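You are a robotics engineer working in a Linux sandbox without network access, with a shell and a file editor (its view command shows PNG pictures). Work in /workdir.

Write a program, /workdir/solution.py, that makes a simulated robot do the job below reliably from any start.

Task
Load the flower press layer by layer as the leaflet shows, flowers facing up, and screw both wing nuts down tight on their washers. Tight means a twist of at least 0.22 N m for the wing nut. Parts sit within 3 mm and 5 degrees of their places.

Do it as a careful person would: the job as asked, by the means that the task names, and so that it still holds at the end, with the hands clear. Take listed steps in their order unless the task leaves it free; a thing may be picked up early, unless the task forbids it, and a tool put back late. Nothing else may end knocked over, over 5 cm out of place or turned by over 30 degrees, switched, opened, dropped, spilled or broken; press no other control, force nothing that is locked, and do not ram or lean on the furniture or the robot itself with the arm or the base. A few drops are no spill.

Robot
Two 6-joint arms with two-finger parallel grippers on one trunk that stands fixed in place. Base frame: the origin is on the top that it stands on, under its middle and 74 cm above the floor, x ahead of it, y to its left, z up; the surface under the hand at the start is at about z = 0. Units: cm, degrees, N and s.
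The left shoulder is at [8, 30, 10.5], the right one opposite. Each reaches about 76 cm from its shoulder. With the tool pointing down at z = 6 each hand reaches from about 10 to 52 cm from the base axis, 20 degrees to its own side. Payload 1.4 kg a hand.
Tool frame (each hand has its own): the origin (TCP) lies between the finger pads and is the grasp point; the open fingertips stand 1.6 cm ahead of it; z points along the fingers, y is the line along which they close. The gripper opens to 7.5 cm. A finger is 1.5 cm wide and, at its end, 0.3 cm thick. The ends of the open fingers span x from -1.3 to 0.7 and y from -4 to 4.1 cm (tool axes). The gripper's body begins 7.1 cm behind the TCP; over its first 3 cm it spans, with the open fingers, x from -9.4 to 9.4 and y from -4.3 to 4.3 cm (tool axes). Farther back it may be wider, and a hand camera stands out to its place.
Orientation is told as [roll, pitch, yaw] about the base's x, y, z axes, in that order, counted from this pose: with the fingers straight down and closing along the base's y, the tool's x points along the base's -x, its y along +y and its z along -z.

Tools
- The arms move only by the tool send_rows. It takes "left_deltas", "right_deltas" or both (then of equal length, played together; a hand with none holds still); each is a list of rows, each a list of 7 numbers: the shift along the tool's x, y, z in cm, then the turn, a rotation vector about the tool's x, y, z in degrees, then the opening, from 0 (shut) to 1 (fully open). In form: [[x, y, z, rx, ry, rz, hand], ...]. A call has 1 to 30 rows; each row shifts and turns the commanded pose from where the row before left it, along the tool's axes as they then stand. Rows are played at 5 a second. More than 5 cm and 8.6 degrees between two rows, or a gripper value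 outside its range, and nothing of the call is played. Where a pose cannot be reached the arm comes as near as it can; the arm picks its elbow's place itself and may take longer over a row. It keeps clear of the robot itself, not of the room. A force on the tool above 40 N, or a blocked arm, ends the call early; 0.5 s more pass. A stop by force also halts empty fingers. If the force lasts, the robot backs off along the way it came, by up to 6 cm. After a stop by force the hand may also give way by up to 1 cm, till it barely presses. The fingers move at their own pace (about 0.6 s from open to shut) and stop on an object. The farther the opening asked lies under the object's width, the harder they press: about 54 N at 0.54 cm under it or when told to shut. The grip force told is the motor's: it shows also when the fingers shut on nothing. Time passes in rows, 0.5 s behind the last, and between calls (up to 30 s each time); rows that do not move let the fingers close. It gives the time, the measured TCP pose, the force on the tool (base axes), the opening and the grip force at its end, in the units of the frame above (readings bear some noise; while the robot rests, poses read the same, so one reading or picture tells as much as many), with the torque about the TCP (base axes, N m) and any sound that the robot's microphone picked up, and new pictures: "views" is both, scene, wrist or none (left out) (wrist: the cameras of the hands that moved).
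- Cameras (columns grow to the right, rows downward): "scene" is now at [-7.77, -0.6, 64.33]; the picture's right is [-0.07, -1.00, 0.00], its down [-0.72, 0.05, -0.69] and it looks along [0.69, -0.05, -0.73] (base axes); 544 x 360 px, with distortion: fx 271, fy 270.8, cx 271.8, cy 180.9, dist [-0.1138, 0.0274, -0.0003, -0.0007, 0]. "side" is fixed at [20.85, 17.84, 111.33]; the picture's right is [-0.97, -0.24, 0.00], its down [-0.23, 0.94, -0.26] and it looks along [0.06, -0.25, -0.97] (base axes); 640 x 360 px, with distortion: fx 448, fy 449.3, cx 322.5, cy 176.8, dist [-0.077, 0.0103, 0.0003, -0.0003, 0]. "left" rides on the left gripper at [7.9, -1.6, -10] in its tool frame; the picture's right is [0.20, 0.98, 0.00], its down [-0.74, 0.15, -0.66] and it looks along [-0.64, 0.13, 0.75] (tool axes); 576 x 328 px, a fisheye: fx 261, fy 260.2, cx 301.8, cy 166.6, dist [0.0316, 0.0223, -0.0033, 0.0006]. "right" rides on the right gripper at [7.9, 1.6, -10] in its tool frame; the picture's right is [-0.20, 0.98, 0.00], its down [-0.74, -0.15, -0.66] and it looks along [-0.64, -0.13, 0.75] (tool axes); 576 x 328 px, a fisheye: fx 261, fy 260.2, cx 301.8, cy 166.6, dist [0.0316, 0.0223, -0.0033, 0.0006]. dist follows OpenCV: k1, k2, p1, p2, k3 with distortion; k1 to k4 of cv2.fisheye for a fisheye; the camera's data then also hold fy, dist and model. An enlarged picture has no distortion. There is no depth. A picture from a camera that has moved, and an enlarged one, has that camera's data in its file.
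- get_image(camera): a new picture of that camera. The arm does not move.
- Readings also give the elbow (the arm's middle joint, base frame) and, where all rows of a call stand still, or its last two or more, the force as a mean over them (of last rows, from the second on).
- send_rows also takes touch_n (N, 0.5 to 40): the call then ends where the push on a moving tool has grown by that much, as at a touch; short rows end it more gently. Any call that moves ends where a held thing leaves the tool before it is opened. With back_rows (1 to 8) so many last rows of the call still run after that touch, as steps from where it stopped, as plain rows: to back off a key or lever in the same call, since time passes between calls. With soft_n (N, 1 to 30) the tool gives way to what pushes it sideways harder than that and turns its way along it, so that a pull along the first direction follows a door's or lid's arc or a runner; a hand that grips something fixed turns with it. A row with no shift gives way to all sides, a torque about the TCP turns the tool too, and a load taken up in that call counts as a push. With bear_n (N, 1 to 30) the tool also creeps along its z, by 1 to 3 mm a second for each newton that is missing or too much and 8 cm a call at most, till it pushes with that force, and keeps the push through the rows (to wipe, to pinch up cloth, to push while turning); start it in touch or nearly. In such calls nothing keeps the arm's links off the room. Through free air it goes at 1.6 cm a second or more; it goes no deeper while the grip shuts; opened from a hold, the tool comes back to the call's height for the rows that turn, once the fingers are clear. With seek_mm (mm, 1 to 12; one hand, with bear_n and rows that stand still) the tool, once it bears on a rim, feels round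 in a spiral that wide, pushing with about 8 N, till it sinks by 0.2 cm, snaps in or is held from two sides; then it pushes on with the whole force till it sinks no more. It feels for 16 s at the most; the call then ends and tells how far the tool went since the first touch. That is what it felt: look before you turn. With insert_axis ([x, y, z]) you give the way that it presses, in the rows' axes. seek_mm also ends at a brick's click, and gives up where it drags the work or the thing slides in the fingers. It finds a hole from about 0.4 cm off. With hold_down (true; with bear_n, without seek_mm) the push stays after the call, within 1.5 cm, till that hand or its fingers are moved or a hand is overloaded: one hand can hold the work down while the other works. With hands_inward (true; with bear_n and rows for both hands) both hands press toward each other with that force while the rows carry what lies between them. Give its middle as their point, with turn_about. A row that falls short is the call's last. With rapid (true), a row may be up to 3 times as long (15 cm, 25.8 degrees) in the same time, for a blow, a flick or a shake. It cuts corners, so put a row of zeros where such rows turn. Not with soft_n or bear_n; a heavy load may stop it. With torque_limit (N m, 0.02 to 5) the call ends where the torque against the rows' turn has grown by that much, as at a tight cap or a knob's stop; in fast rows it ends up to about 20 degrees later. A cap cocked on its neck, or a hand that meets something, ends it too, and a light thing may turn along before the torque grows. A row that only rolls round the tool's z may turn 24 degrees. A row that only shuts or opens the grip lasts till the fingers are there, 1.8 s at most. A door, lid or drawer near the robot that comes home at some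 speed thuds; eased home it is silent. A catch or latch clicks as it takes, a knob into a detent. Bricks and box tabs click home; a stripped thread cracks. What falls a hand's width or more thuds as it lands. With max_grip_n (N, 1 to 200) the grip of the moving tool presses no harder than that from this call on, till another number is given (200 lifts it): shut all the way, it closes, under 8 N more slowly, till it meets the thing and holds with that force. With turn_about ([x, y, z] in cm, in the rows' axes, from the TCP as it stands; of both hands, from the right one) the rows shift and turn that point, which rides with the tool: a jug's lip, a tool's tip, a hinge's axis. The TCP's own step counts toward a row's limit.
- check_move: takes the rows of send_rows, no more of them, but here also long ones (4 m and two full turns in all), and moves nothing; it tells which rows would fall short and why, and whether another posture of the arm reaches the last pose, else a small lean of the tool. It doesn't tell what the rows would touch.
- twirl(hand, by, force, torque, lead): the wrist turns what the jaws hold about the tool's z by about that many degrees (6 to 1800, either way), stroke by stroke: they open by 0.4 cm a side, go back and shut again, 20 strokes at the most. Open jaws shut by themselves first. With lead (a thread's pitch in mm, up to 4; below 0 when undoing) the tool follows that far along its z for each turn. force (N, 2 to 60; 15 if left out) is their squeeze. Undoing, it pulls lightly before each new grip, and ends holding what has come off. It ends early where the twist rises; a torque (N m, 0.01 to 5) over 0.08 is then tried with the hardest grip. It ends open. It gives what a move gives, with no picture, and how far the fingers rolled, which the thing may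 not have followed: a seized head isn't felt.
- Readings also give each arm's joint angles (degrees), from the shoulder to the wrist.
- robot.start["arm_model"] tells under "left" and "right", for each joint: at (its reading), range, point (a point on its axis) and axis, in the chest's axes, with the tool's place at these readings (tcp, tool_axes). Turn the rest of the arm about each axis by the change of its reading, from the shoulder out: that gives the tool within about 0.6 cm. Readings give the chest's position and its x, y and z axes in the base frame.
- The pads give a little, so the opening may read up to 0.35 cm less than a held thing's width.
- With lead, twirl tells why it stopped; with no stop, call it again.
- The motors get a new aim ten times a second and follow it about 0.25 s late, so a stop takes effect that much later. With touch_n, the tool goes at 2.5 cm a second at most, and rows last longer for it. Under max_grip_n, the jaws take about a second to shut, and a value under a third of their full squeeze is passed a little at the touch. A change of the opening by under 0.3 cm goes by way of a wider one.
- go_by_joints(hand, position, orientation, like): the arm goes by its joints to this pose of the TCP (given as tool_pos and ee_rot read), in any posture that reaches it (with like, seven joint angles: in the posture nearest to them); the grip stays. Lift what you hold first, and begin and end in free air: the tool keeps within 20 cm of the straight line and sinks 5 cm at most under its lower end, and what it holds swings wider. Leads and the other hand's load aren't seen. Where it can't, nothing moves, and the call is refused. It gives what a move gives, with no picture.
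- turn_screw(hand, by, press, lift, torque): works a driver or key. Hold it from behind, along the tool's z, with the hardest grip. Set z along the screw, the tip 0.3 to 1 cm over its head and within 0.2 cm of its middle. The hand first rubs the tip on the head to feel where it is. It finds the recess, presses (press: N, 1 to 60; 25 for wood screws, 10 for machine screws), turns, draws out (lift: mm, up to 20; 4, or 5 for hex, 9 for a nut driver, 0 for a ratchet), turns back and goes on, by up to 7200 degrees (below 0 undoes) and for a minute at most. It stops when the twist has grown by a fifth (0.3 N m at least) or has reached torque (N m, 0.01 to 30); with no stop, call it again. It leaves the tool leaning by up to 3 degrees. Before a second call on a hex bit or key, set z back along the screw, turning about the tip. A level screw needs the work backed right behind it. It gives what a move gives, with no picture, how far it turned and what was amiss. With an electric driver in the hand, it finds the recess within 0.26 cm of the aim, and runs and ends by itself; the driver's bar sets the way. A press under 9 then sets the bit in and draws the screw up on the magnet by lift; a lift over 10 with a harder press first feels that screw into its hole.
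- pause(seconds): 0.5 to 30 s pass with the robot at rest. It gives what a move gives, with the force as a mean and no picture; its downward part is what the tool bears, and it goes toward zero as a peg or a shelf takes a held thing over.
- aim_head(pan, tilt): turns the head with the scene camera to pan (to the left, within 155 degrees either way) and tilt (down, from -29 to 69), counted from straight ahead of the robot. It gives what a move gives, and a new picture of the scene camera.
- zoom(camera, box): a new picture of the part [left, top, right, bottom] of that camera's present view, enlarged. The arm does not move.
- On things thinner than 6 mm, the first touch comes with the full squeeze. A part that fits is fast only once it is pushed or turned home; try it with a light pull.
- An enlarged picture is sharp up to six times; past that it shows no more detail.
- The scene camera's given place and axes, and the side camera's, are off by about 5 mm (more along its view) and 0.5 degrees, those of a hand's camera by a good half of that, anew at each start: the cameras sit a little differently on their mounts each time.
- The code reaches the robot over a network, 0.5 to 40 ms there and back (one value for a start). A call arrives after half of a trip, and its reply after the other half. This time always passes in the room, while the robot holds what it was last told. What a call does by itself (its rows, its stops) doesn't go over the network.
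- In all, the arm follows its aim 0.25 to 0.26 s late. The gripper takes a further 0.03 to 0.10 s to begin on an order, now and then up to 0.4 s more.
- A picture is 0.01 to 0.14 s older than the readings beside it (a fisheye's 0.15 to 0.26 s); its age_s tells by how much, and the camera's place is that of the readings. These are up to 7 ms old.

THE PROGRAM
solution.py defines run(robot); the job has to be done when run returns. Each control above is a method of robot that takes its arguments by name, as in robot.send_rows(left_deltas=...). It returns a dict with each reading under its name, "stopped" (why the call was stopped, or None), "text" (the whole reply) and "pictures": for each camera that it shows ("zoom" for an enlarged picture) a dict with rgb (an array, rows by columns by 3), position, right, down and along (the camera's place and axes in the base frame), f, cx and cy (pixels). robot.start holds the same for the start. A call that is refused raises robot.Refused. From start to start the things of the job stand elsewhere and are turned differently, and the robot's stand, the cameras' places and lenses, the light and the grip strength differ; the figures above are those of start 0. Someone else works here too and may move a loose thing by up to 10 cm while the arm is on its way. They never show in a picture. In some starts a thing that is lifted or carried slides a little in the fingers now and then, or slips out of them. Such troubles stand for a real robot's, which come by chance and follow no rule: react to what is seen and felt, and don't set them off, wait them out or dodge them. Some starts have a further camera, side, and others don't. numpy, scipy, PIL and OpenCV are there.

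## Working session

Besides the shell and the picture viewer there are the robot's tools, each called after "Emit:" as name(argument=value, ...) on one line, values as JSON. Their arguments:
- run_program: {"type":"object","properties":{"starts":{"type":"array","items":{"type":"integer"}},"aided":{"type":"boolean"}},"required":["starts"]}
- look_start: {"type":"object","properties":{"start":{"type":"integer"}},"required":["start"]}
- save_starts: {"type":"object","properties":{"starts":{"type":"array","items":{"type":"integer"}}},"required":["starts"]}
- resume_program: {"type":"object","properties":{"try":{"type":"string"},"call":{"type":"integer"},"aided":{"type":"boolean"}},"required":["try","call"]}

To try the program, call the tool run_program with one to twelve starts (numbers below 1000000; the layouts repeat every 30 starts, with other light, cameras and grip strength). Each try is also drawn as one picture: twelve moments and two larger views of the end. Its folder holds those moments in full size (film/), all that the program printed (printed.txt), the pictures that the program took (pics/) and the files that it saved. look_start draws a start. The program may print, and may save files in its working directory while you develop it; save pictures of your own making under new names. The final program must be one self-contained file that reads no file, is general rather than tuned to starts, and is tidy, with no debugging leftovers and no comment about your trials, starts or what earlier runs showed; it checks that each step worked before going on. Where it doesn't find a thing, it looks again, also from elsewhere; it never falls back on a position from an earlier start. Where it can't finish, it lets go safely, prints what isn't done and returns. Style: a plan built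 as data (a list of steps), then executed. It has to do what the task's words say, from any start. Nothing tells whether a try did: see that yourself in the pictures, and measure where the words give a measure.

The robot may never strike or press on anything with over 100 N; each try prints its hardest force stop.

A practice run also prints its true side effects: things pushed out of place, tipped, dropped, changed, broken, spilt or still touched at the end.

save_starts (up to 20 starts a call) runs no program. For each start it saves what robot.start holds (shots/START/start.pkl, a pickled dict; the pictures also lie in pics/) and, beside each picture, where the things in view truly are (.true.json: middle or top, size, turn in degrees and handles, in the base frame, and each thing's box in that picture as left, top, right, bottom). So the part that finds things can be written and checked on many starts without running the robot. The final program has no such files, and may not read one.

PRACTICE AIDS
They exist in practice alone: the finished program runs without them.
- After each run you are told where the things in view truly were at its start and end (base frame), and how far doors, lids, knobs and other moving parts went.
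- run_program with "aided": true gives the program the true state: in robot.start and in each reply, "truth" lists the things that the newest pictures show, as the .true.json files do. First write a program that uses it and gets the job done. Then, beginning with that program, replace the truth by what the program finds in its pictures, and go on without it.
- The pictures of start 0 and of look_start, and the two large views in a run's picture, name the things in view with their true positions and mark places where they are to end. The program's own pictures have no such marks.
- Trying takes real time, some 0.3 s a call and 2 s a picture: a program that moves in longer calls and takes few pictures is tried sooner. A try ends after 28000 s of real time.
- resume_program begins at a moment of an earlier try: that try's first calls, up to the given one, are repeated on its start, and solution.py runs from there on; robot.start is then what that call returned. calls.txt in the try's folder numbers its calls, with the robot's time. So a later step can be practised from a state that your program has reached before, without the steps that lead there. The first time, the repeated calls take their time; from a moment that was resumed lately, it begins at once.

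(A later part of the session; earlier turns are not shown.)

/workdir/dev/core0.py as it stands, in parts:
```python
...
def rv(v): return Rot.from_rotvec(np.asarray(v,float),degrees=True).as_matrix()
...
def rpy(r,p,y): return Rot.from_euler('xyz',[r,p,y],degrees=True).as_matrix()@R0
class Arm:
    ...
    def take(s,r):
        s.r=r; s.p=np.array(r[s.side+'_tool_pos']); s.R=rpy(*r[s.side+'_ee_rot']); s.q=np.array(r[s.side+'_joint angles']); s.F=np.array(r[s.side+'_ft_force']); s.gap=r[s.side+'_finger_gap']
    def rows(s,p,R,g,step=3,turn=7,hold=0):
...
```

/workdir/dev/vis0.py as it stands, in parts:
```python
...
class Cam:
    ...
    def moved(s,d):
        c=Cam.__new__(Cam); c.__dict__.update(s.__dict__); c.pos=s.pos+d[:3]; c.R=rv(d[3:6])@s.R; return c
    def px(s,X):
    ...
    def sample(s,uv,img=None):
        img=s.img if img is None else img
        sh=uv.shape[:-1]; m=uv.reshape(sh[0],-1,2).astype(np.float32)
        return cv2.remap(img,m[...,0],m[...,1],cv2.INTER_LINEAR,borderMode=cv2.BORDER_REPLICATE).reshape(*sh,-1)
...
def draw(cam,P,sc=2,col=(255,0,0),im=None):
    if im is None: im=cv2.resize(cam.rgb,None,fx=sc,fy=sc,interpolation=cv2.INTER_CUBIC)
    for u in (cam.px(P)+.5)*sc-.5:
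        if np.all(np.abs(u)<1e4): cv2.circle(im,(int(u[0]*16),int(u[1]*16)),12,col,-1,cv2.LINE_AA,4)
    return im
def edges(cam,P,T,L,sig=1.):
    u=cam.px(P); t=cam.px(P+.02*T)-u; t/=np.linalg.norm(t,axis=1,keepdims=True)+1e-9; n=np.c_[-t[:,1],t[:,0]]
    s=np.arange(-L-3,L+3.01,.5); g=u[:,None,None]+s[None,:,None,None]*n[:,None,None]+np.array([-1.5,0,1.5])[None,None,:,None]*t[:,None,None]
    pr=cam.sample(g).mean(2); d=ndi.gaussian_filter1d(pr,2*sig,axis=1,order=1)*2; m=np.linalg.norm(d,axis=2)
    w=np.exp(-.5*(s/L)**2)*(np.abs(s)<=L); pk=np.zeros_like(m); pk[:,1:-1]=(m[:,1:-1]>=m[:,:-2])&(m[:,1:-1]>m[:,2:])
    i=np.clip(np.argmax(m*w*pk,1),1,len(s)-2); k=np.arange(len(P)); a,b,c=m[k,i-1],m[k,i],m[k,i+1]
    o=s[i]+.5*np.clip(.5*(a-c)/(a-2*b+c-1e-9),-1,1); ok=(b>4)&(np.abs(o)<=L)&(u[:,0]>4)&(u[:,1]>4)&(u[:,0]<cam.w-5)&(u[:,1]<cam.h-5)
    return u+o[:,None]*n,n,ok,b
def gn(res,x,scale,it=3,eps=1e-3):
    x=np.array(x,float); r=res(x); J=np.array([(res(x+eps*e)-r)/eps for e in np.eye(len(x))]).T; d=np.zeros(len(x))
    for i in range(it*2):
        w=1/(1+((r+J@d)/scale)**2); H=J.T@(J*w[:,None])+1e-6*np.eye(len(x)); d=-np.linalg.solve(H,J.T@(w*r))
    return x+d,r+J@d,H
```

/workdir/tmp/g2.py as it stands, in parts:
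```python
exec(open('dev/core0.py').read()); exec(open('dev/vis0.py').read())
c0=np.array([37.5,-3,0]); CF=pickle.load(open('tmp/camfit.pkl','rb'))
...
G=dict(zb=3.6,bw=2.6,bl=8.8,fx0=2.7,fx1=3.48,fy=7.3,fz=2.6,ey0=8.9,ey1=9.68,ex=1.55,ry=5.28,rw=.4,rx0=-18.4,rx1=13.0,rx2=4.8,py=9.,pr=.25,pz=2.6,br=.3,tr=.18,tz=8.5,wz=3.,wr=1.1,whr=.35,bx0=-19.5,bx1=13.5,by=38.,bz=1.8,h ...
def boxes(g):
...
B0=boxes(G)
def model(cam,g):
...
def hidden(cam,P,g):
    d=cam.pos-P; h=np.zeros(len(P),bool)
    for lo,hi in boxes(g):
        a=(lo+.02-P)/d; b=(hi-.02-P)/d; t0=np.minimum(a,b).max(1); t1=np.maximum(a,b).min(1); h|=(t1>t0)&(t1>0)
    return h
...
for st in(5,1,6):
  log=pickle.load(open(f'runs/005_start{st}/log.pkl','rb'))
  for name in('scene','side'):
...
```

View /workdir/tmp/a.png

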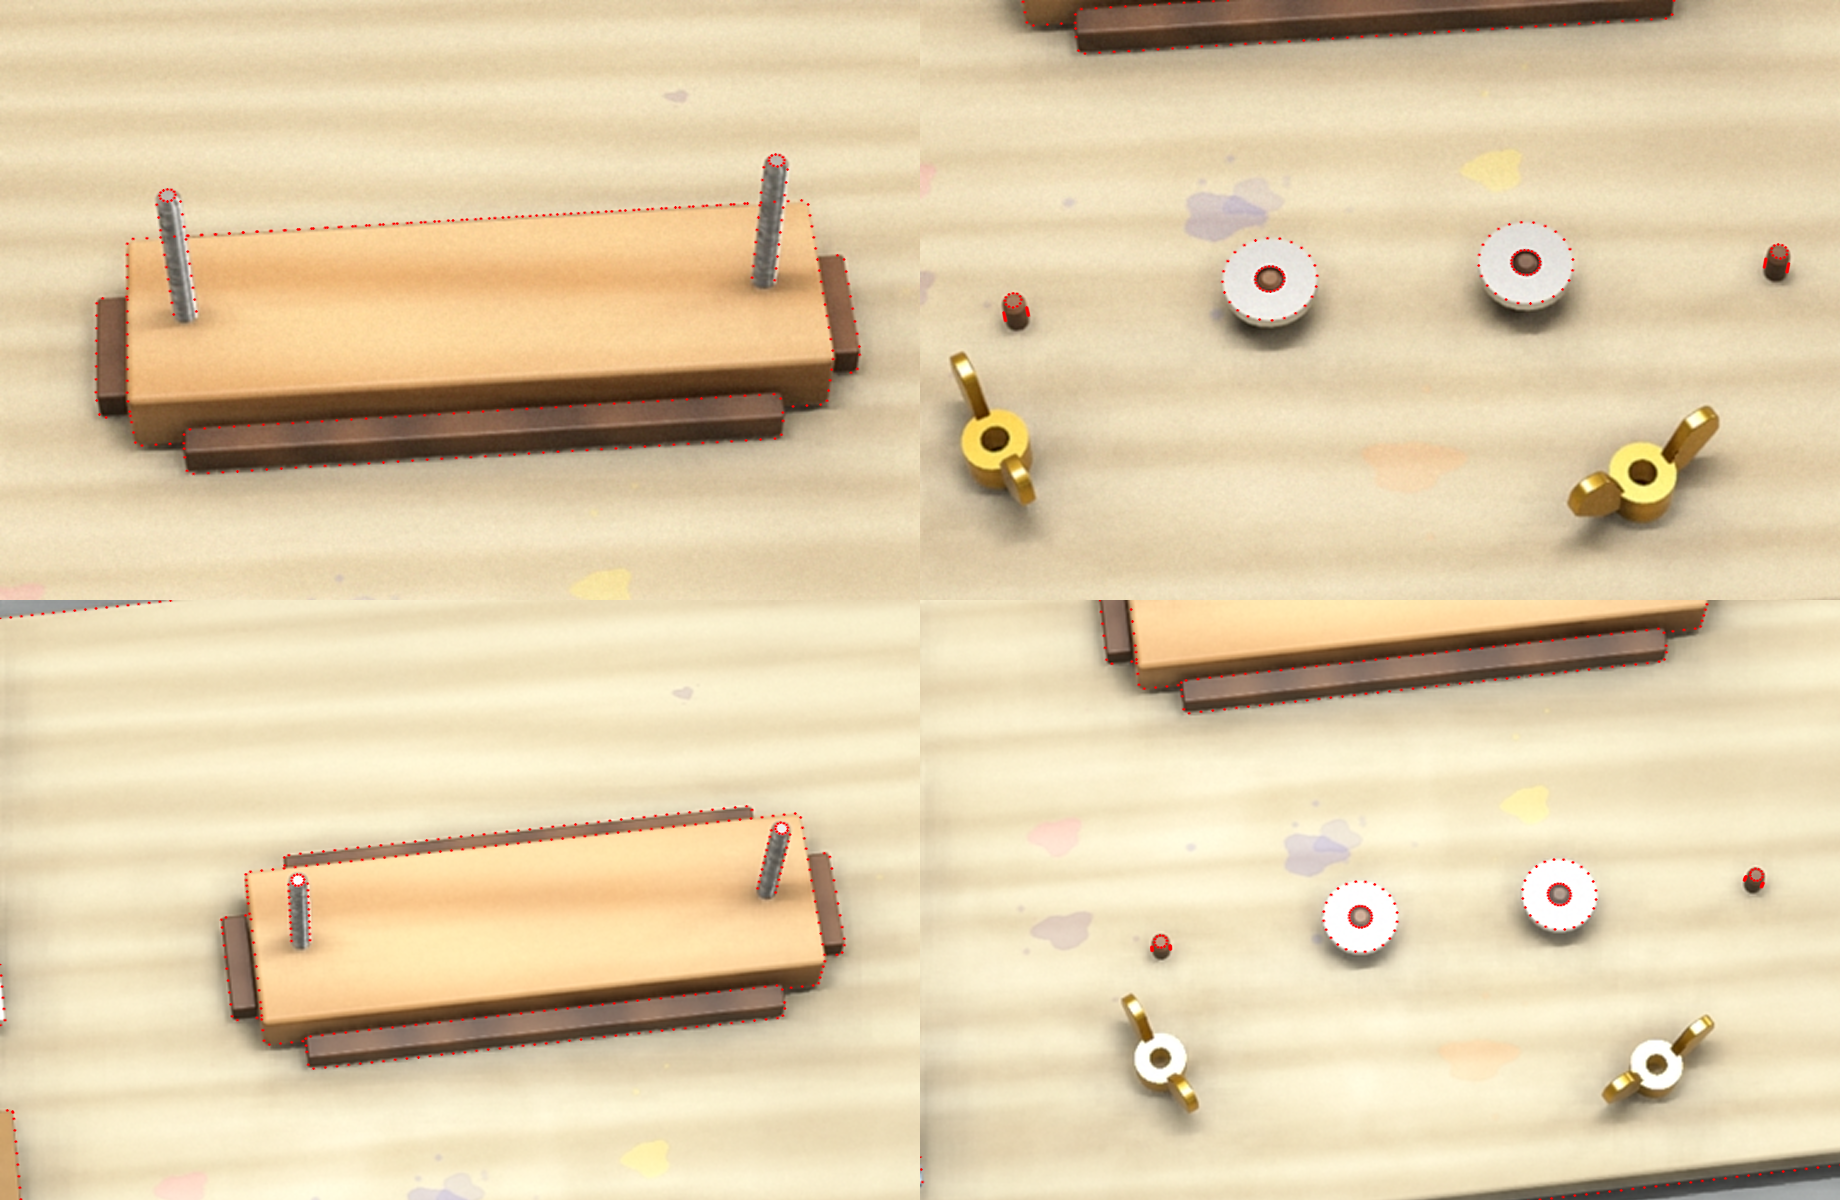

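```bash
cd /workdir; cat > tmp/g3.py <<'E'
exec(open('dev/core0.py').read()); exec(open('dev/vis0.py').read())
import sys
src=open('tmp/g2.py').read(); exec(src[src.index('c0='):src.index('cams=[]')])
G.update(zb=3.8,fx0=2.68,fx1=3.48,fy=7.48,fz=2.7,ey0=8.88,ey1=9.68,ex=1.56,ry=5.2,rw=.38,rx0=-18.3,rx1=12.4,rx2=4.1,pr=.27,pz=2.75,br=.29,tr=.19,whr=.34); B0=boxes(G)
def dark(cam):
    g=cam.img; mx=g.max(2); mn=g.min(2); m=((mx<95)&(mx-mn<14)).astype(np.uint8)
    m=cv2.morphologyEx(m,cv2.MORPH_OPEN,np.ones((5,5),np.uint8)); return cv2.dilate(m,np.ones((9,9),np.uint8))
def coarse(cam,P,T,mask):
    g=cv2.GaussianBlur(cam.img,(0,0),1.5); gx=cv2.Sobel(g,-1,1,0)/8; gy=cv2.Sobel(g,-1,0,1)/8
    maps=[np.minimum(np.linalg.norm(gx*np.cos(a)+gy*np.sin(a),axis=2),15)*(1-mask)+4*mask for a in np.arange(8)*np.pi/8]
    maps=[cv2.copyMakeBorder(m.astype(np.float32),50,50,50,50,cv2.BORDER_CONSTANT,value=4) for m in maps]; best=(-1,)
    S=45
    for rz in np.arange(-6,6.1,1.5):
        c=cam.moved(np.r_[0,0,0,cam.R[:,2]*rz]); u=c.px(P); t=c.px(P+.02*T)-u; k=np.round((np.arctan2(t[:,0],-t[:,1])%np.pi)/(np.pi/8)).astype(int)%8
        ok=(u[:,0]>0)&(u[:,1]>0)&(u[:,0]<cam.w-1)&(u[:,1]<cam.h-1); acc=np.zeros((2*S+1,2*S+1),np.float32)
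        for (x,y),kk,w in zip(np.round(u[ok]).astype(int)+50,k[ok],np.linalg.norm(t[ok],axis=1)): acc+=w*maps[kk][y-S:y+S+1,x-S:x+S+1]
        j=np.unravel_index(acc.argmax(),acc.shape)
        if acc[j]>best[0]: best=(acc[j],rz,j[1]-S,j[0]-S)
    _,rz,dx,dy=best
    return np.r_[0,0,0,cam.R@np.array([np.degrees(dy/cam.f[0]),-np.degrees(dx/cam.f[0]),rz])]
def pnp(cam):
    mask=dark(cam); P,T=model(cam,G); v=~hidden(cam,P,G); P,T=P[v],T[v]
    x=coarse(cam,P,T,mask)
    for L in(14,10,7,5,3,2,2):
        cm=cam.moved(x); P,T=model(cam,G); u,n,ok,b=edges(cm,P,T,L); ok&=~hidden(cm,P,G); ok&=cm.sample(u[:,None],mask)[:,0,0]==0
        x,r,H=gn(lambda y:((cam.moved(y).px(P[ok])-u[ok])*n[ok]).sum(1),x,L/4)
    return x,r,P[ok],H
if __name__=='__main__':
  out=[]
  for st in(5,1,6):
    log=pickle.load(open(f'runs/005_start{st}/log.pkl','rb')); ims=[]
    for i,(t,h,r,p,c) in enumerate(log):
        if r is None: continue
        cam=Cam(p); x,rr,P,H=pnp(cam); R=rpy(*r[h+'_ee_rot']); tcp=np.array(r[h+'_tool_pos']); dt=x[:3]+(rv(x[3:])-np.eye(3))@(tcp-cam.pos)
        print(st,i,t,h[0],tcp,'cam',x,'tcp',dt,'rot(tool)',R.T@x[3:],len(rr),round(np.median(np.abs(rr)),2),round(np.mean(np.abs(rr)<.7),2))
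        out.append((st,i,h,r,{k:v for k,v in p.items() if k!='rgb'},x,np.mean(np.abs(rr)<.7),H))
        ims.append(draw(cam.moved(x),P,1))
    if st==5: cv2.imwrite('tmp/a.png',np.vstack([np.hstack(ims[i:i+3]) for i in(3,6,9,12,15)])[...,::-1])
  pickle.dump(out,open('tmp/pnp.pkl','wb'))
E
time python3 tmp/g3.py
```

```text
5 13 pose r [ 38.54 -14.23   9.25] cam [ 1.04  0.05 -0.01 -0.99  0.3   4.87] tcp [ 0.32 -0.02 -0.15] rot(tool) [-0.34  1.06 -4.86] 755 0.34 0.8
5 14 pose r [ 44.38 -14.54   4.11] cam [ 1.09  0.12 -0.02 -1.3  -0.53  4.97] tcp [ 0.3   0.05 -0.24] rot(tool) [-0.67  1.38 -4.94] 950 0.34 0.68
5 15 pose r [ 44.04 -14.48   3.89] cam [ 0.91  0.05 -0.34 -1.32 -0.01  5.11] tcp [ 0.02 -0.02 -0.57] rot(tool) [-1.26  1.32 -4.95] 867 0.36 0.68
5 16 pose r [ 27.18 -14.38  11.85] cam [ 1.18  0.07 -0.13 -1.1  -0.04  5.33] tcp [ 0.45 -0.03 -0.28] rot(tool) [-0.05  1.19 -5.31] 901 0.34 0.77
5 17 pose r [26.17 -6.59  8.01] cam [ 1.17 -0.16 -0.11 -1.38 -0.19  5.19] tcp [ 0.51 -0.33 -0.29] rot(tool) [ 0.23  1.56 -5.13] 554 0.31 0.79
5 18 pose r [26.54 -8.75  7.62] cam [ 0.74 -0.71 -0.21 -1.49 -0.05  5.6 ] tcp [ 0.31 -0.4  -0.33] rot(tool) [ 1.28  1.15 -5.54] 775 0.28 0.8
5 19 pose r [ 31.54 -10.77  10.11] cam [-0.03 -0.87 -0.38 -1.39 -0.3   5.58] tcp [ 0.14 -0.35 -0.31] rot(tool) [ 1.46 -0.21 -5.57] 958 0.44 0.7
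5 20 pose r [ 22.7  -10.92   9.89] cam [-0.22 -1.08  0.01 -2.21  0.48  5.28] tcp [-0.15 -0.78  0.02] rot(tool) [ 2.41  0.43 -5.2 ] 938 0.52 0.67
5 21 pose r [ 17.62 -10.83  10.09] cam [ 1.09 -0.18 -0.15 -1.63 -0.51  4.83] tcp [ 0.55 -0.37 -0.35] rot(tool) [ 0.62  1.75 -4.77] 573 0.29 0.78
5 22 pose r [ 15.52 -14.87   7.3 ] cam [ 1.13  0.13 -0.14 -1.88 -0.63  4.82] tcp [ 0.61 -0.34 -0.4 ] rot(tool) [ 0.02  2.13 -4.76] 828 0.39 0.75
5 23 pose r [ 34.71 -11.06  13.  ] cam [ 1.09  0.17 -0.01 -1.48 -1.23  5.09] tcp [ 0.37  0.08 -0.25] rot(tool) [-0.1   1.45 -5.24] 1177 0.31 0.79
5 24 pose r [37.72 -8.98 12.08] cam [ 1.    0.12 -0.07 -1.51 -1.05  5.11] tcp [ 0.25  0.03 -0.31] rot(tool) [-0.3   1.49 -5.21] 1148 0.38 0.73
5 25 pose r [37.62 -9.75 12.29] cam [ 0.75 -0.61 -0.13 -1.04 -0.24  5.55] tcp [ 0.32 -0.17 -0.19] rot(tool) [ 0.83  0.67 -5.55] 945 0.27 0.82
5 26 pose r [37.62 -9.67 11.81] cam [-0.13 -0.9  -0.31 -1.38  0.08  5.82] tcp [-0.01 -0.37 -0.29] rot(tool) [ 1.51  0.11 -5.78] 863 0.43 0.76
5 27 pose r [ 37.8  -10.06  11.22] cam [ 0.84  0.6  -0.13 -1.31  0.22  4.72] tcp [ 0.21  0.11 -0.28] rot(tool) [-0.86  1.26 -4.66] 866 0.46 0.66
5 28 hyst r [35.96 -9.21 11.45] cam [ 1.1   0.01 -0.1  -1.51 -0.86  5.  ] tcp [ 0.36 -0.12 -0.35] rot(tool) [-0.34  1.65 -5.02] 1143 0.34 0.8
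5 29 hyst r [35.57 -8.94 12.12] cam [ 1.01  0.14 -0.03 -1.5  -1.12  5.14] tcp [ 0.26  0.05 -0.27] rot(tool) [-0.23  1.5  -5.25] 1163 0.37 0.78
5 30 hyst r [36.05 -8.58 11.36] cam [ 1.03  0.18 -0.11 -1.52 -0.96  5.11] tcp [ 0.27  0.07 -0.35] rot(tool) [-0.32  1.6  -5.16] 1153 0.34 0.78
5 31 hyst r [35.74 -9.27 11.84] cam [ 1.09  0.04 -0.07 -1.52 -1.04  5.  ] tcp [ 0.35 -0.08 -0.31] rot(tool) [-0.27  1.57 -5.08] 1154 0.32 0.79
5 32 hyst r [35.85 -9.21 12.65] cam [ 1.06  0.01 -0.02 -1.52 -1.    4.95] tcp [ 0.33 -0.1  -0.27] rot(tool) [-0.31  1.54 -5.03] 1180 0.33 0.78
5 33 hyst r [35.87 -9.18 11.8 ] cam [ 1.09  0.09 -0.05 -1.49 -1.15  4.95] tcp [ 0.38 -0.02 -0.29] rot(tool) [-0.17  1.51 -5.07] 1184 0.35 0.77
5 34 pose l [37.59 16.8   6.24] cam [0.37 0.34 0.37 0.75 1.5  0.22] tcp [0.14 0.48 0.21] rot(tool) [ 1.47  0.81 -0.24] 632 0.22 0.89
5 35 pose l [41.52 17.54  4.25] cam [ 0.4  -0.1   0.14  0.46  2.57 -0.12] tcp [ 0.01 -0.04 -0.02] rot(tool) [ 2.5   0.59 -0.49] 539 0.42 0.63
5 36 pose l [34.16 15.22  4.53] cam [ 0.61  0.43 -0.01  0.89  0.75 -0.03] tcp [ 0.52  0.52 -0.22] rot(tool) [ 0.77  0.87 -0.03] 860 0.47 0.62
5 37 pose l [31.95  9.51  5.55] cam [-0.46  0.48  0.14 -0.15 -0.25  1.83] tcp [-0.2   0.52  0.17] rot(tool) [-0.01 -0.22 -1.84] 240 0.2 0.69
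5 38 pose l [32.92  6.66  5.53] cam [ 0.14 -0.71 -0.68 -1.59 -0.94  0.24] tcp [ 0.36 -1.02 -0.51] rot(tool) [-0.59 -1.7  -0.46] 264 0.34 0.66
5 39 pose l [26.2   4.27  9.03] cam [ 0.9   0.45  0.47  2.11  1.21 -0.44] tcp [0.64 0.79 0.2 ] rot(tool) [-0.67  2.34  0.45] 846 0.37 0.69
5 40 pose l [30.73  6.07 11.02] cam [ 0.45  0.14  0.18  1.95  0.77 -0.75] tcp [0.34 0.38 0.14] rot(tool) [-1.96  0.76  0.73] 829 0.36 0.72
5 41 pose l [22.06  6.23 11.26] cam [ 0.62  0.34  0.08  2.53  0.67 -0.39] tcp [0.52 0.74 0.09] rot(tool) [-2.54  0.65  0.34] 805 0.33 0.75
5 42 pose l [17.13  5.77 11.45] cam [ 0.78  0.36  0.54  2.58  0.   -0.13] tcp [0.76 0.83 0.22] rot(tool) [-0.12  2.58  0.08] 442 0.38 0.67
5 43 pose l [14.89  9.84  8.85] cam [0.67 0.62 0.6  2.42 0.04 0.07] tcp [0.67 1.06 0.29] rot(tool) [ 0.77  2.29 -0.11] 606 0.34 0.72
5 44 pose l [33.79  6.11 14.26] cam [ 0.7   0.36 -0.3   0.93  2.19  0.08] tcp [ 0.4   0.49 -0.53] rot(tool) [ 2.08  1.   -0.59] 849 0.47 0.62
5 45 pose l [36.65  3.96 13.18] cam [ 0.32  0.36  0.44  1.7   0.87 -0.14] tcp [0.17 0.6  0.12] rot(tool) [ 0.83  1.73 -0.07] 902 0.3 0.75
5 46 pose l [36.5   4.57 13.31] cam [ 0.55  0.49  0.12  0.73  1.54 -0.54] tcp [ 0.23  0.56 -0.11] rot(tool) [0.94 1.46 0.44] 848 0.61 0.54
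5 47 pose l [36.82  4.44 13.15] cam [ 0.33  0.2   0.29  1.73  0.88 -0.74] tcp [0.17 0.4  0.14] rot(tool) [-1.49  1.27  0.71] 810 0.42 0.72
5 48 pose l [36.7   4.95 12.14] cam [0.52 0.52 0.14 1.59 1.41 0.32] tcp [0.32 0.77 0.03] rot(tool) [ 2.09  0.34 -0.4 ] 626 0.34 0.77
5 49 hyst l [34.92  4.69 12.32] cam [0.38 0.63 0.29 1.79 1.06 0.12] tcp [ 0.26  0.87 -0.03] rot(tool) [ 1.3   1.55 -0.5 ] 1035 0.31 0.81
5 50 hyst l [34.29  4.33 13.02] cam [ 0.29  0.44  0.35  1.69  0.94 -0.12] tcp [0.15 0.65 0.04] rot(tool) [ 1.23  1.48 -0.22] 1033 0.32 0.74
5 51 hyst l [34.73  4.61 13.15] cam [0.42 0.63 0.37 1.65 0.93 0.05] tcp [0.32 0.83 0.06] rot(tool) [ 1.17  1.44 -0.37] 1030 0.29 0.77
5 52 hyst l [34.75  3.98 12.46] cam [ 0.36  0.42  0.28  1.74  1.04 -0.1 ] tcp [ 0.2   0.64 -0.04] rot(tool) [ 1.31  1.53 -0.28] 1010 0.29 0.77
5 53 hyst l [34.38  4.35 12.46] cam [ 0.28  0.46  0.32  1.81  1.11 -0.1 ] tcp [ 0.11  0.69 -0.  ] rot(tool) [ 1.38  1.58 -0.31] 1086 0.38 0.76
5 54 hyst l [34.44  4.31 11.63] cam [ 0.31  0.41  0.26  1.69  0.99 -0.1 ] tcp [ 0.16  0.63 -0.05] rot(tool) [ 1.24  1.49 -0.27] 983 0.36 0.76
1 13 pose r [ 38.05 -14.88   9.33] cam [-0.27 -0.7   0.15 -0.18  1.75 -2.4 ] tcp [-0.25 -0.8   0.08] rot(tool) [-1.72  0.16  2.42] 658 0.33 0.84
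1 14 pose r [ 43.98 -14.85   4.33] cam [-0.37 -0.61  0.21 -0.41  1.9  -1.87] tcp [-0.31 -0.71  0.09] rot(tool) [-1.39  0.39  2.28] 746 0.34 0.73
1 15 pose r [ 29.83 -14.61   5.32] cam [-0.51  0.36  0.13 -0.84  1.77 -2.03] tcp [-0.39  0.19 -0.06] rot(tool) [-1.18  0.79  2.43] 663 0.48 0.68
1 16 pose r [33.64 -2.65  7.43] cam [-0.01 -0.67  0.08 -0.56  1.07 -1.97] tcp [ 0.08 -0.82 -0.02] rot(tool) [-1.01  0.54  2.  ] 521 0.31 0.79
1 17 pose r [34.27  4.8   5.52] cam [ 0.1  -0.1   0.29 -1.65  0.93 -2.25] tcp [ 0.22 -0.48  0.05] rot(tool) [-0.95  1.72  2.18] 427 0.3 0.79
1 18 pose r [35.14  5.27  5.56] cam [-0.07 -0.22  0.15 -1.13  0.78 -1.61] tcp [-0.05 -0.6  -0.05] rot(tool) [0.4  1.38 1.56] 569 0.51 0.63
1 19 pose r [38.53  1.67  5.95] cam [-0.01  0.05  0.07 -0.63  0.75 -1.64] tcp [-0.18 -0.28 -0.02] rot(tool) [0.62 0.73 1.66] 653 0.42 0.64
1 20 pose r [29.75  1.19  4.41] cam [ 0.2  -0.16 -0.13 -1.53  1.24 -1.94] tcp [-0.1  -0.69 -0.23] rot(tool) [1.47 1.3  1.94] 673 0.24 0.84
1 21 pose r [24.98  1.39  4.77] cam [-0.09 -0.73  0.14 -1.86  0.88 -2.68] tcp [ 0.1  -1.14 -0.12] rot(tool) [-0.89  1.86  2.68] 394 0.32 0.7
1 22 pose r [23.72 -0.9   3.86] cam [ 0.06 -1.01  0.11 -1.46  0.88 -2.45] tcp [ 0.28 -1.23 -0.1 ] rot(tool) [-1.14  1.24  2.46] 476 0.35 0.76
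1 23 pose r [41.12  1.25  8.74] cam [-0.2  -0.72  0.18 -1.07  1.92 -1.91] tcp [-0.12 -0.91 -0.06] rot(tool) [-1.32  1.05  2.37] 761 0.33 0.77
1 24 pose r [44.34  3.7   7.76] cam [-0.16 -0.63  0.19 -0.04  0.91 -1.56] tcp [ 0.01 -0.69  0.15] rot(tool) [-0.41  0.08  1.75] 591 0.33 0.76
1 25 pose r [44.15  3.42  7.39] cam [-0.04 -0.72 -0.09 -0.64  1.76 -0.67] tcp [-0.16 -0.83 -0.27] rot(tool) [-1.49  0.71  1.12] 606 0.35 0.79
1 26 pose r [44.08  3.6   8.01] cam [-0.15 -0.65  0.02 -0.9   1.5  -0.6 ] tcp [-0.24 -0.79 -0.21] rot(tool) [-1.11  1.11  0.98] 649 0.3 0.82
1 27 pose r [43.32  2.42  6.18] cam [-0.19 -1.19  0.2  -2.24  0.87 -3.44] tcp [ 0.07 -1.12  0.04] rot(tool) [-2.04  0.75  3.59] 591 0.39 0.65
1 28 hyst r [41.29  2.26  6.18] cam [-0.43 -0.81  0.21 -2.15  1.33 -1.85] tcp [-0.23 -0.85 -0.04] rot(tool) [-1.47  1.04  2.56] 592 0.54 0.59
1 29 hyst r [41.23  2.16  7.55] cam [-0.25 -0.72  0.2  -1.76  1.37 -1.71] tcp [-0.07 -0.73  0.  ] rot(tool) [-1.32  0.77  2.36] 647 0.46 0.6
1 30 hyst r [41.11  2.11  7.58] cam [-0.32 -0.55  0.19 -1.82  1.55 -1.86] tcp [-0.13 -0.55  0.  ] rot(tool) [-1.4   0.76  2.58] 655 0.5 0.6
1 31 hyst r [41.51  1.66  7.35] cam [-0.21 -0.19  0.26 -1.93  1.41 -2.08] tcp [ 0.03 -0.18  0.04] rot(tool) [-1.3   0.93  2.74] 589 0.49 0.59
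1 32 hyst r [41.72  1.84  7.94] cam [-0.19 -1.    0.23 -1.79  1.48 -2.01] tcp [ 0.03 -0.99  0.04] rot(tool) [-1.28  0.8   2.68] 616 0.49 0.58
1 33 hyst r [41.56  1.89  7.17] cam [-0.21 -0.16  0.27 -1.87  1.36 -2.15] tcp [ 0.05 -0.15  0.06] rot(tool) [-1.18  0.96  2.77] 595 0.47 0.58
1 34 pose l [37.48 16.95  6.37] cam [-0.29  0.11  0.16 -1.09 -1.85 -0.96] tcp [-0.11 -0.1   0.38] rot(tool) [-1.81 -1.13  1.  ] 401 0.53 0.6
1 35 pose l [40.8  17.28  4.19] cam [-0.06 -0.08  0.37 -0.26 -2.77 -2.32] tcp [-0.07 -0.18  0.5 ] rot(tool) [-2.16 -0.26  2.89] 499 0.24 0.79
1 36 pose l [22.95 20.61 10.35] cam [-0.2  -0.37  0.23 -0.24 -2.99 -2.25] tcp [-0.21 -0.47  0.36] rot(tool) [-2.31 -0.28  2.95] 1113 0.37 0.75
1 37 pose l [25.97  9.11 11.59] cam [-0.28 -0.63 -0.14 -0.99 -2.24 -2.49] tcp [-0.23 -0.88  0.06] rot(tool) [-2.26 -0.97  2.48] 558 0.31 0.77
1 38 pose l [26.17  0.62  7.7 ] cam [-0.27 -0.67 -0.08 -0.31 -1.77 -2.44] tcp [-0.29 -0.78  0.01] rot(tool) [-1.82 -0.27  2.4 ] 326 0.42 0.75
1 39 pose l [26.19  2.77  7.29] cam [-0.07 -0.56 -0.04 -0.08 -0.5  -3.03] tcp [-0.22 -0.91  0.02] rot(tool) [-0.41 -0.42  3.01] 644 0.36 0.69
1 40 pose l [30.92  4.93  8.97] cam [-0.56 -0.44 -0.29 -0.05 -2.05 -2.94] tcp [-0.12 -0.85 -0.01] rot(tool) [-0.05 -2.13  2.88] 782 0.38 0.67
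1 41 pose l [22.42  4.74  9.51] cam [-0.56 -0.4  -0.32  0.15 -1.76 -2.5 ] tcp [-0.18 -0.72 -0.08] rot(tool) [-0.21 -1.83  2.45] 788 0.39 0.68
1 42 pose l [17.54  4.87  9.55] cam [ 0.61 -0.66  1.14 -0.06  1.71 -2.63] tcp [-0.04 -0.74  1.11] rot(tool) [1.63 0.01 2.68] 288 0.63 0.52
1 43 pose l [15.36  8.99  6.79] cam [-0.6  -0.61  0.27 -0.74 -1.24 -1.97] tcp [-0.65 -0.7   0.34] rot(tool) [-1.47 -0.28  1.94] 463 0.49 0.6
1 44 pose l [34.27  5.1  12.9 ] cam [-0.29 -0.58  0.26 -0.1  -3.03 -2.33] tcp [-0.29 -0.67  0.37] rot(tool) [-2.39 -0.16  2.98] 780 0.28 0.81
1 45 pose l [37.14  3.04 11.84] cam [-0.32 -0.57  0.26 -0.03 -2.83 -2.36] tcp [-0.35 -0.64  0.36] rot(tool) [-2.19 -0.09  2.96] 766 0.28 0.77
1 46 pose l [36.98  3.73 11.88] cam [ 0.52 -0.4  -0.42 -0.69 -0.21 -4.12] tcp [ 0.13 -0.97 -0.33] rot(tool) [ 0.45 -0.64  4.11] 802 0.38 0.72
1 47 pose l [36.91  3.77 10.98] cam [-0.58 -0.44 -0.23  0.18 -2.06 -3.02] tcp [-0.2  -0.83  0.06] rot(tool) [-0.39 -2.    3.04] 679 0.43 0.72
1 48 pose l [37.19  4.11 10.57] cam [-0.41 -0.61  0.26 -0.47 -2.02 -1.97] tcp [-0.32 -0.58  0.22] rot(tool) [-1.93  0.74  1.98] 522 0.34 0.77
1 49 hyst l [35.36  3.56 10.8 ] cam [-0.14 -0.42  0.27  0.04 -2.74 -2.19] tcp [-0.17 -0.44  0.3 ] rot(tool) [-2.09  0.26  2.81] 856 0.3 0.8
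1 50 hyst l [34.79  3.41 11.5 ] cam [-0.34 -0.57  0.28 -0.1  -2.88 -2.28] tcp [-0.38 -0.62  0.35] rot(tool) [-2.16  0.05  2.97] 875 0.3 0.8
1 51 hyst l [35.18  3.57 11.52] cam [-0.2  -0.4   0.31 -0.1  -2.9  -2.1 ] tcp [-0.21 -0.45  0.38] rot(tool) [-2.22  0.08  2.81] 890 0.32 0.81
1 52 hyst l [35.24  2.87 10.7 ] cam [-0.3  -0.62  0.2  -0.03 -2.74 -2.35] tcp [-0.36 -0.66  0.25] rot(tool) [-2.04  0.16  2.98] 833 0.31 0.79
1 53 hyst l [34.94  3.18 10.79] cam [-0.32 -0.6   0.25  0.03 -2.66 -2.36] tcp [-0.39 -0.63  0.28] rot(tool) [-1.97  0.23  2.95] 832 0.31 0.79
1 54 hyst l [34.77  3.37  9.9 ] cam [-0.3  -0.6   0.19 -0.08 -2.74 -2.39] tcp [-0.36 -0.64  0.24] rot(tool) [-2.07  0.15  2.99] 821 0.33 0.77
6 13 pose r [ 37.86 -14.05   9.06] cam [-1.19  0.27  0.06  2.06 -1.11 -5.74] tcp [-0.21  0.43  0.38] rot(tool) [ 1.14 -2.22  5.67] 622 0.41 0.68
6 14 pose r [ 43.91 -14.07   4.12] cam [-0.5   0.28 -0.84  3.09  3.07 -4.77] tcp [-0.07  0.54 -0.39] rot(tool) [-1.87 -3.17  5.31] 604 0.58 0.56
6 15 pose r [ 30.88 -14.02   5.3 ] cam [-1.35  0.4  -0.04  2.7  -1.53 -5.03] tcp [-0.26  0.56  0.5 ] rot(tool) [ 2.82 -2.59  4.5 ] 825 0.37 0.74
6 16 pose r [ 32.17 -11.61  10.25] cam [-1.87  0.14 -0.57  1.66 -5.15 -5.26] tcp [-0.43  0.31 -0.27] rot(tool) [ 2.95 -2.47  6.49] 373 0.3 0.79
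6 17 pose r [ 35.15 -11.75   9.48] cam [ -0.12   1.3    0.1    3.82 -10.15  -4.85] tcp [2.17 1.72 1.02] rot(tool) [ 6.12 -4.33  9.22] 363 0.27 0.79
6 18 pose r [ 35.37 -11.35   9.39] cam [-1.28  0.82 -0.05  1.24 -1.96 -5.59] tcp [-0.63  0.72  0.13] rot(tool) [-0.8  -0.78  5.95] 298 0.63 0.53
6 19 pose r [ 35.36 -11.34   9.4 ] cam [-1.47  0.57 -0.13  1.92 -2.53 -5.33] tcp [-0.71  0.63  0.12] rot(tool) [-0.27 -1.55  6.  ] 292 0.51 0.6
6 20 pose r [ 35.36 -11.33   9.4 ] cam [-0.96  0.95  0.    0.86 -1.11 -5.67] tcp [-0.49  0.77  0.11] rot(tool) [-1.53 -0.31  5.63] 282 0.58 0.59
6 21 pose r [ 35.36 -11.33   9.4 ] cam [-0.75  0.8   0.    1.08 -0.99 -4.97] tcp [-0.33  0.72  0.11] rot(tool) [-1.37 -0.6   4.96] 285 0.74 0.49
6 22 pose r [ 35.35 -11.33   9.41] cam [-0.86  0.93 -0.    0.89 -0.91 -5.65] tcp [-0.44  0.77  0.09] rot(tool) [-1.7  -0.31  5.53] 289 0.67 0.52
6 23 pose r [ 35.35 -11.32   9.41] cam [-0.25  0.65 -0.33  1.49  0.26 -5.  ] tcp [-0.1   0.67 -0.29] rot(tool) [-2.55 -0.86  4.48] 298 0.67 0.51
6 24 pose r [ 35.35 -11.32   9.42] cam [-0.69  0.84  0.04  1.   -0.8  -4.98] tcp [-0.31  0.74  0.13] rot(tool) [-1.53 -0.49  4.89] 288 0.76 0.47
6 25 pose r [ 35.35 -11.31   9.42] cam [-0.6   0.75 -0.1   1.2  -0.79 -4.72] tcp [-0.24  0.71 -0.  ] rot(tool) [-1.46 -0.72  4.65] 288 0.64 0.53
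6 26 pose r [ 35.34 -11.31   9.42] cam [-0.04  0.47 -0.45  2.08  0.7  -4.57] tcp [ 0.01  0.64 -0.4 ] rot(tool) [-2.86 -1.45  3.93] 284 0.54 0.58
6 27 pose r [ 35.34 -11.31   9.43] cam [ 0.05  0.52 -0.47  1.98  0.97 -4.54] tcp [ 0.04  0.67 -0.44] rot(tool) [-3.07 -1.32  3.78] 305 0.65 0.53
6 28 hyst r [ 35.34 -11.3    9.44] cam [-1.4   0.83 -0.05  1.33 -2.23 -5.6 ] tcp [-0.7   0.75  0.15] rot(tool) [-0.56 -0.89  6.08] 287 0.55 0.6
6 29 hyst r [ 35.33 -11.29   9.45] cam [-1.43  0.78 -0.05  1.48 -2.3  -5.55] tcp [-0.71  0.73  0.16] rot(tool) [-0.49 -1.05  6.07] 297 0.56 0.58
6 30 hyst r [ 35.33 -11.29   9.46] cam [-0.26  0.72 -0.28  1.39  0.34 -5.1 ] tcp [-0.11  0.71 -0.24] rot(tool) [-2.65 -0.74  4.53] 289 0.72 0.5
6 31 hyst r [ 35.33 -11.28   9.47] cam [-1.34  0.87  0.    1.21 -2.   -5.63] tcp [-0.68  0.76  0.18] rot(tool) [-0.75 -0.75  6.  ] 296 0.54 0.57
6 32 hyst r [ 35.32 -11.27   9.48] cam [-0.27  0.58 -0.34  1.74  0.25 -4.89] tcp [-0.11  0.65 -0.27] rot(tool) [-2.53 -1.12  4.4 ] 296 0.68 0.51
6 33 hyst r [ 35.32 -11.27   9.48] cam [-0.02  0.45 -0.46  2.14  0.73 -4.52] tcp [ 0.02  0.63 -0.41] rot(tool) [-2.86 -1.5   3.88] 298 0.59 0.58
6 34 pose l [37.48 18.1   7.23] cam [-0.21 -0.35  0.12 -0.83 -0.78  2.62] tcp [ 0.27 -0.33  0.28] rot(tool) [-0.65 -1.   -2.59] 678 0.28 0.78
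6 35 pose l [40.41 19.25  4.13] cam [ 0.26 -0.49  0.   -0.85 -1.23  0.09] tcp [ 0.44 -0.6   0.22] rot(tool) [-0.99 -1.1   0.27] 562 0.29 0.81
6 36 pose l [32.18 15.97  3.81] cam [-0.6   1.03 -0.4  -1.75  1.45 -7.52] tcp [-2.13  0.36 -0.17] rot(tool) [ 3.93 -2.28  6.41] 654 0.89 0.43
6 37 pose l [31.67 14.09  3.81] cam [ 0.36 -0.61 -0.02 -0.61 -1.19 -0.32] tcp [ 0.47 -0.72  0.16] rot(tool) [-0.97 -0.82  0.53] 452 0.51 0.61
6 38 pose l [31.66 14.07  3.82] cam [ 0.48 -0.58 -0.   -0.57 -1.03 -0.44] tcp [ 0.54 -0.69  0.17] rot(tool) [-0.79 -0.76  0.62] 437 0.49 0.63
6 39 pose l [33.13 13.63  4.64] cam [ 0.47 -0.08 -0.03 -1.08 -1.54 -1.04] tcp [ 0.51 -0.36  0.34] rot(tool) [ 0.28 -1.67  1.32] 798 0.3 0.75
6 40 pose l [36.06 19.22  5.52] cam [ 0.48 -0.13  0.03 -0.49 -0.83  0.01] tcp [ 0.61 -0.21  0.16] rot(tool) [ 0.6  -0.74  0.15] 279 0.33 0.71
6 41 pose l [27.19 18.52  4.57] cam [-0.32 -0.15 -0.15 -0.28 -1.6   0.82] tcp [-0.06 -0.07  0.09] rot(tool) [ 0.47 -1.7  -0.42] 433 0.64 0.52
6 42 pose l [22.17 17.1   4.4 ] cam [ 0.16 -0.75 -0.09 -0.79 -1.09  0.17] tcp [ 0.33 -0.83  0.12] rot(tool) [-0.96 -0.96  0.04] 720 0.44 0.66
6 43 pose l [21.17 17.76  3.45] cam [ 0.13 -0.1   0.37 -0.39 -3.46 -2.  ] tcp [ 0.15 -0.23  0.6 ] rot(tool) [-2.66 -0.63  2.95] 875 0.58 0.57
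6 44 pose l [28.4  11.09  8.04] cam [-0.05 -0.66 -0.05 -0.7  -1.68 -0.45] tcp [ 0.08 -0.77  0.15] rot(tool) [-1.49 -0.75  0.87] 562 0.27 0.79
6 45 pose l [28.08 11.38  7.95] cam [ 0.2  -0.92  0.12 -0.35 -1.24 -0.45] tcp [ 0.27 -0.98  0.24] rot(tool) [-1.06 -0.38  0.76] 625 0.34 0.77
6 46 pose l [28.08 11.38  7.96] cam [ 0.22 -0.92  0.14 -0.31 -1.16 -0.45] tcp [ 0.28 -0.98  0.24] rot(tool) [-0.99 -0.35  0.74] 594 0.31 0.76
6 47 pose l [28.09 11.37  7.96] cam [-0.05 -0.08 -0.05 -0.71 -6.59 -1.6 ] tcp [ 0.46 -0.24  0.37] rot(tool) [-5.87 -0.87  3.37] 587 0.79 0.44
6 48 pose l [28.34 11.07  8.17] cam [-0.31 -0.91  0.22 -0.65 -0.39  0.59] tcp [-0.18 -1.07  0.26] rot(tool) [-0.77  0.3  -0.49] 394 0.35 0.7
6 49 hyst l [26.48 11.29  7.98] cam [ 0.   -1.31  0.57 -0.36 -1.6  -0.61] tcp [ 0.04 -1.29  0.5 ] rot(tool) [-1.    0.61  1.3 ] 527 0.4 0.67
6 50 hyst l [25.7  11.96  7.57] cam [ 0.14 -0.9   0.55 -0.45 -1.46 -0.69] tcp [ 0.15 -0.88  0.51] rot(tool) [-0.94  0.43  1.32] 568 0.34 0.7
6 51 hyst l [25.73 12.15  7.17] cam [ 0.27 -0.7   0.52 -0.47 -1.52 -0.53] tcp [ 0.31 -0.69  0.47] rot(tool) [-1.05  0.5   1.22] 515 0.38 0.67
6 52 hyst l [25.96 11.63  7.66] cam [ 0.15 -0.79  0.54 -0.49 -1.39 -0.62] tcp [ 0.16 -0.78  0.51] rot(tool) [-0.94  0.35  1.25] 521 0.37 0.72
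6 53 hyst l [26.23 11.74  8.49] cam [ 0.07 -0.9   0.54 -0.48 -1.33 -0.22] tcp [ 0.15 -0.92  0.51] rot(tool) [-1.06  0.42  0.86] 593 0.42 0.64
6 54 hyst l [25.77 11.88  6.92] cam [ 0.13 -1.05  0.59 -0.35 -1.75 -0.53] tcp [ 0.19 -1.03  0.5 ] rot(tool) [-1.12  0.72  1.3 ] 505 0.33 0.7<string>:37: RuntimeWarning: divide by zero encountered in divide

real	1m19.873s
user	1m19.733s
sys	0m1.971s
```

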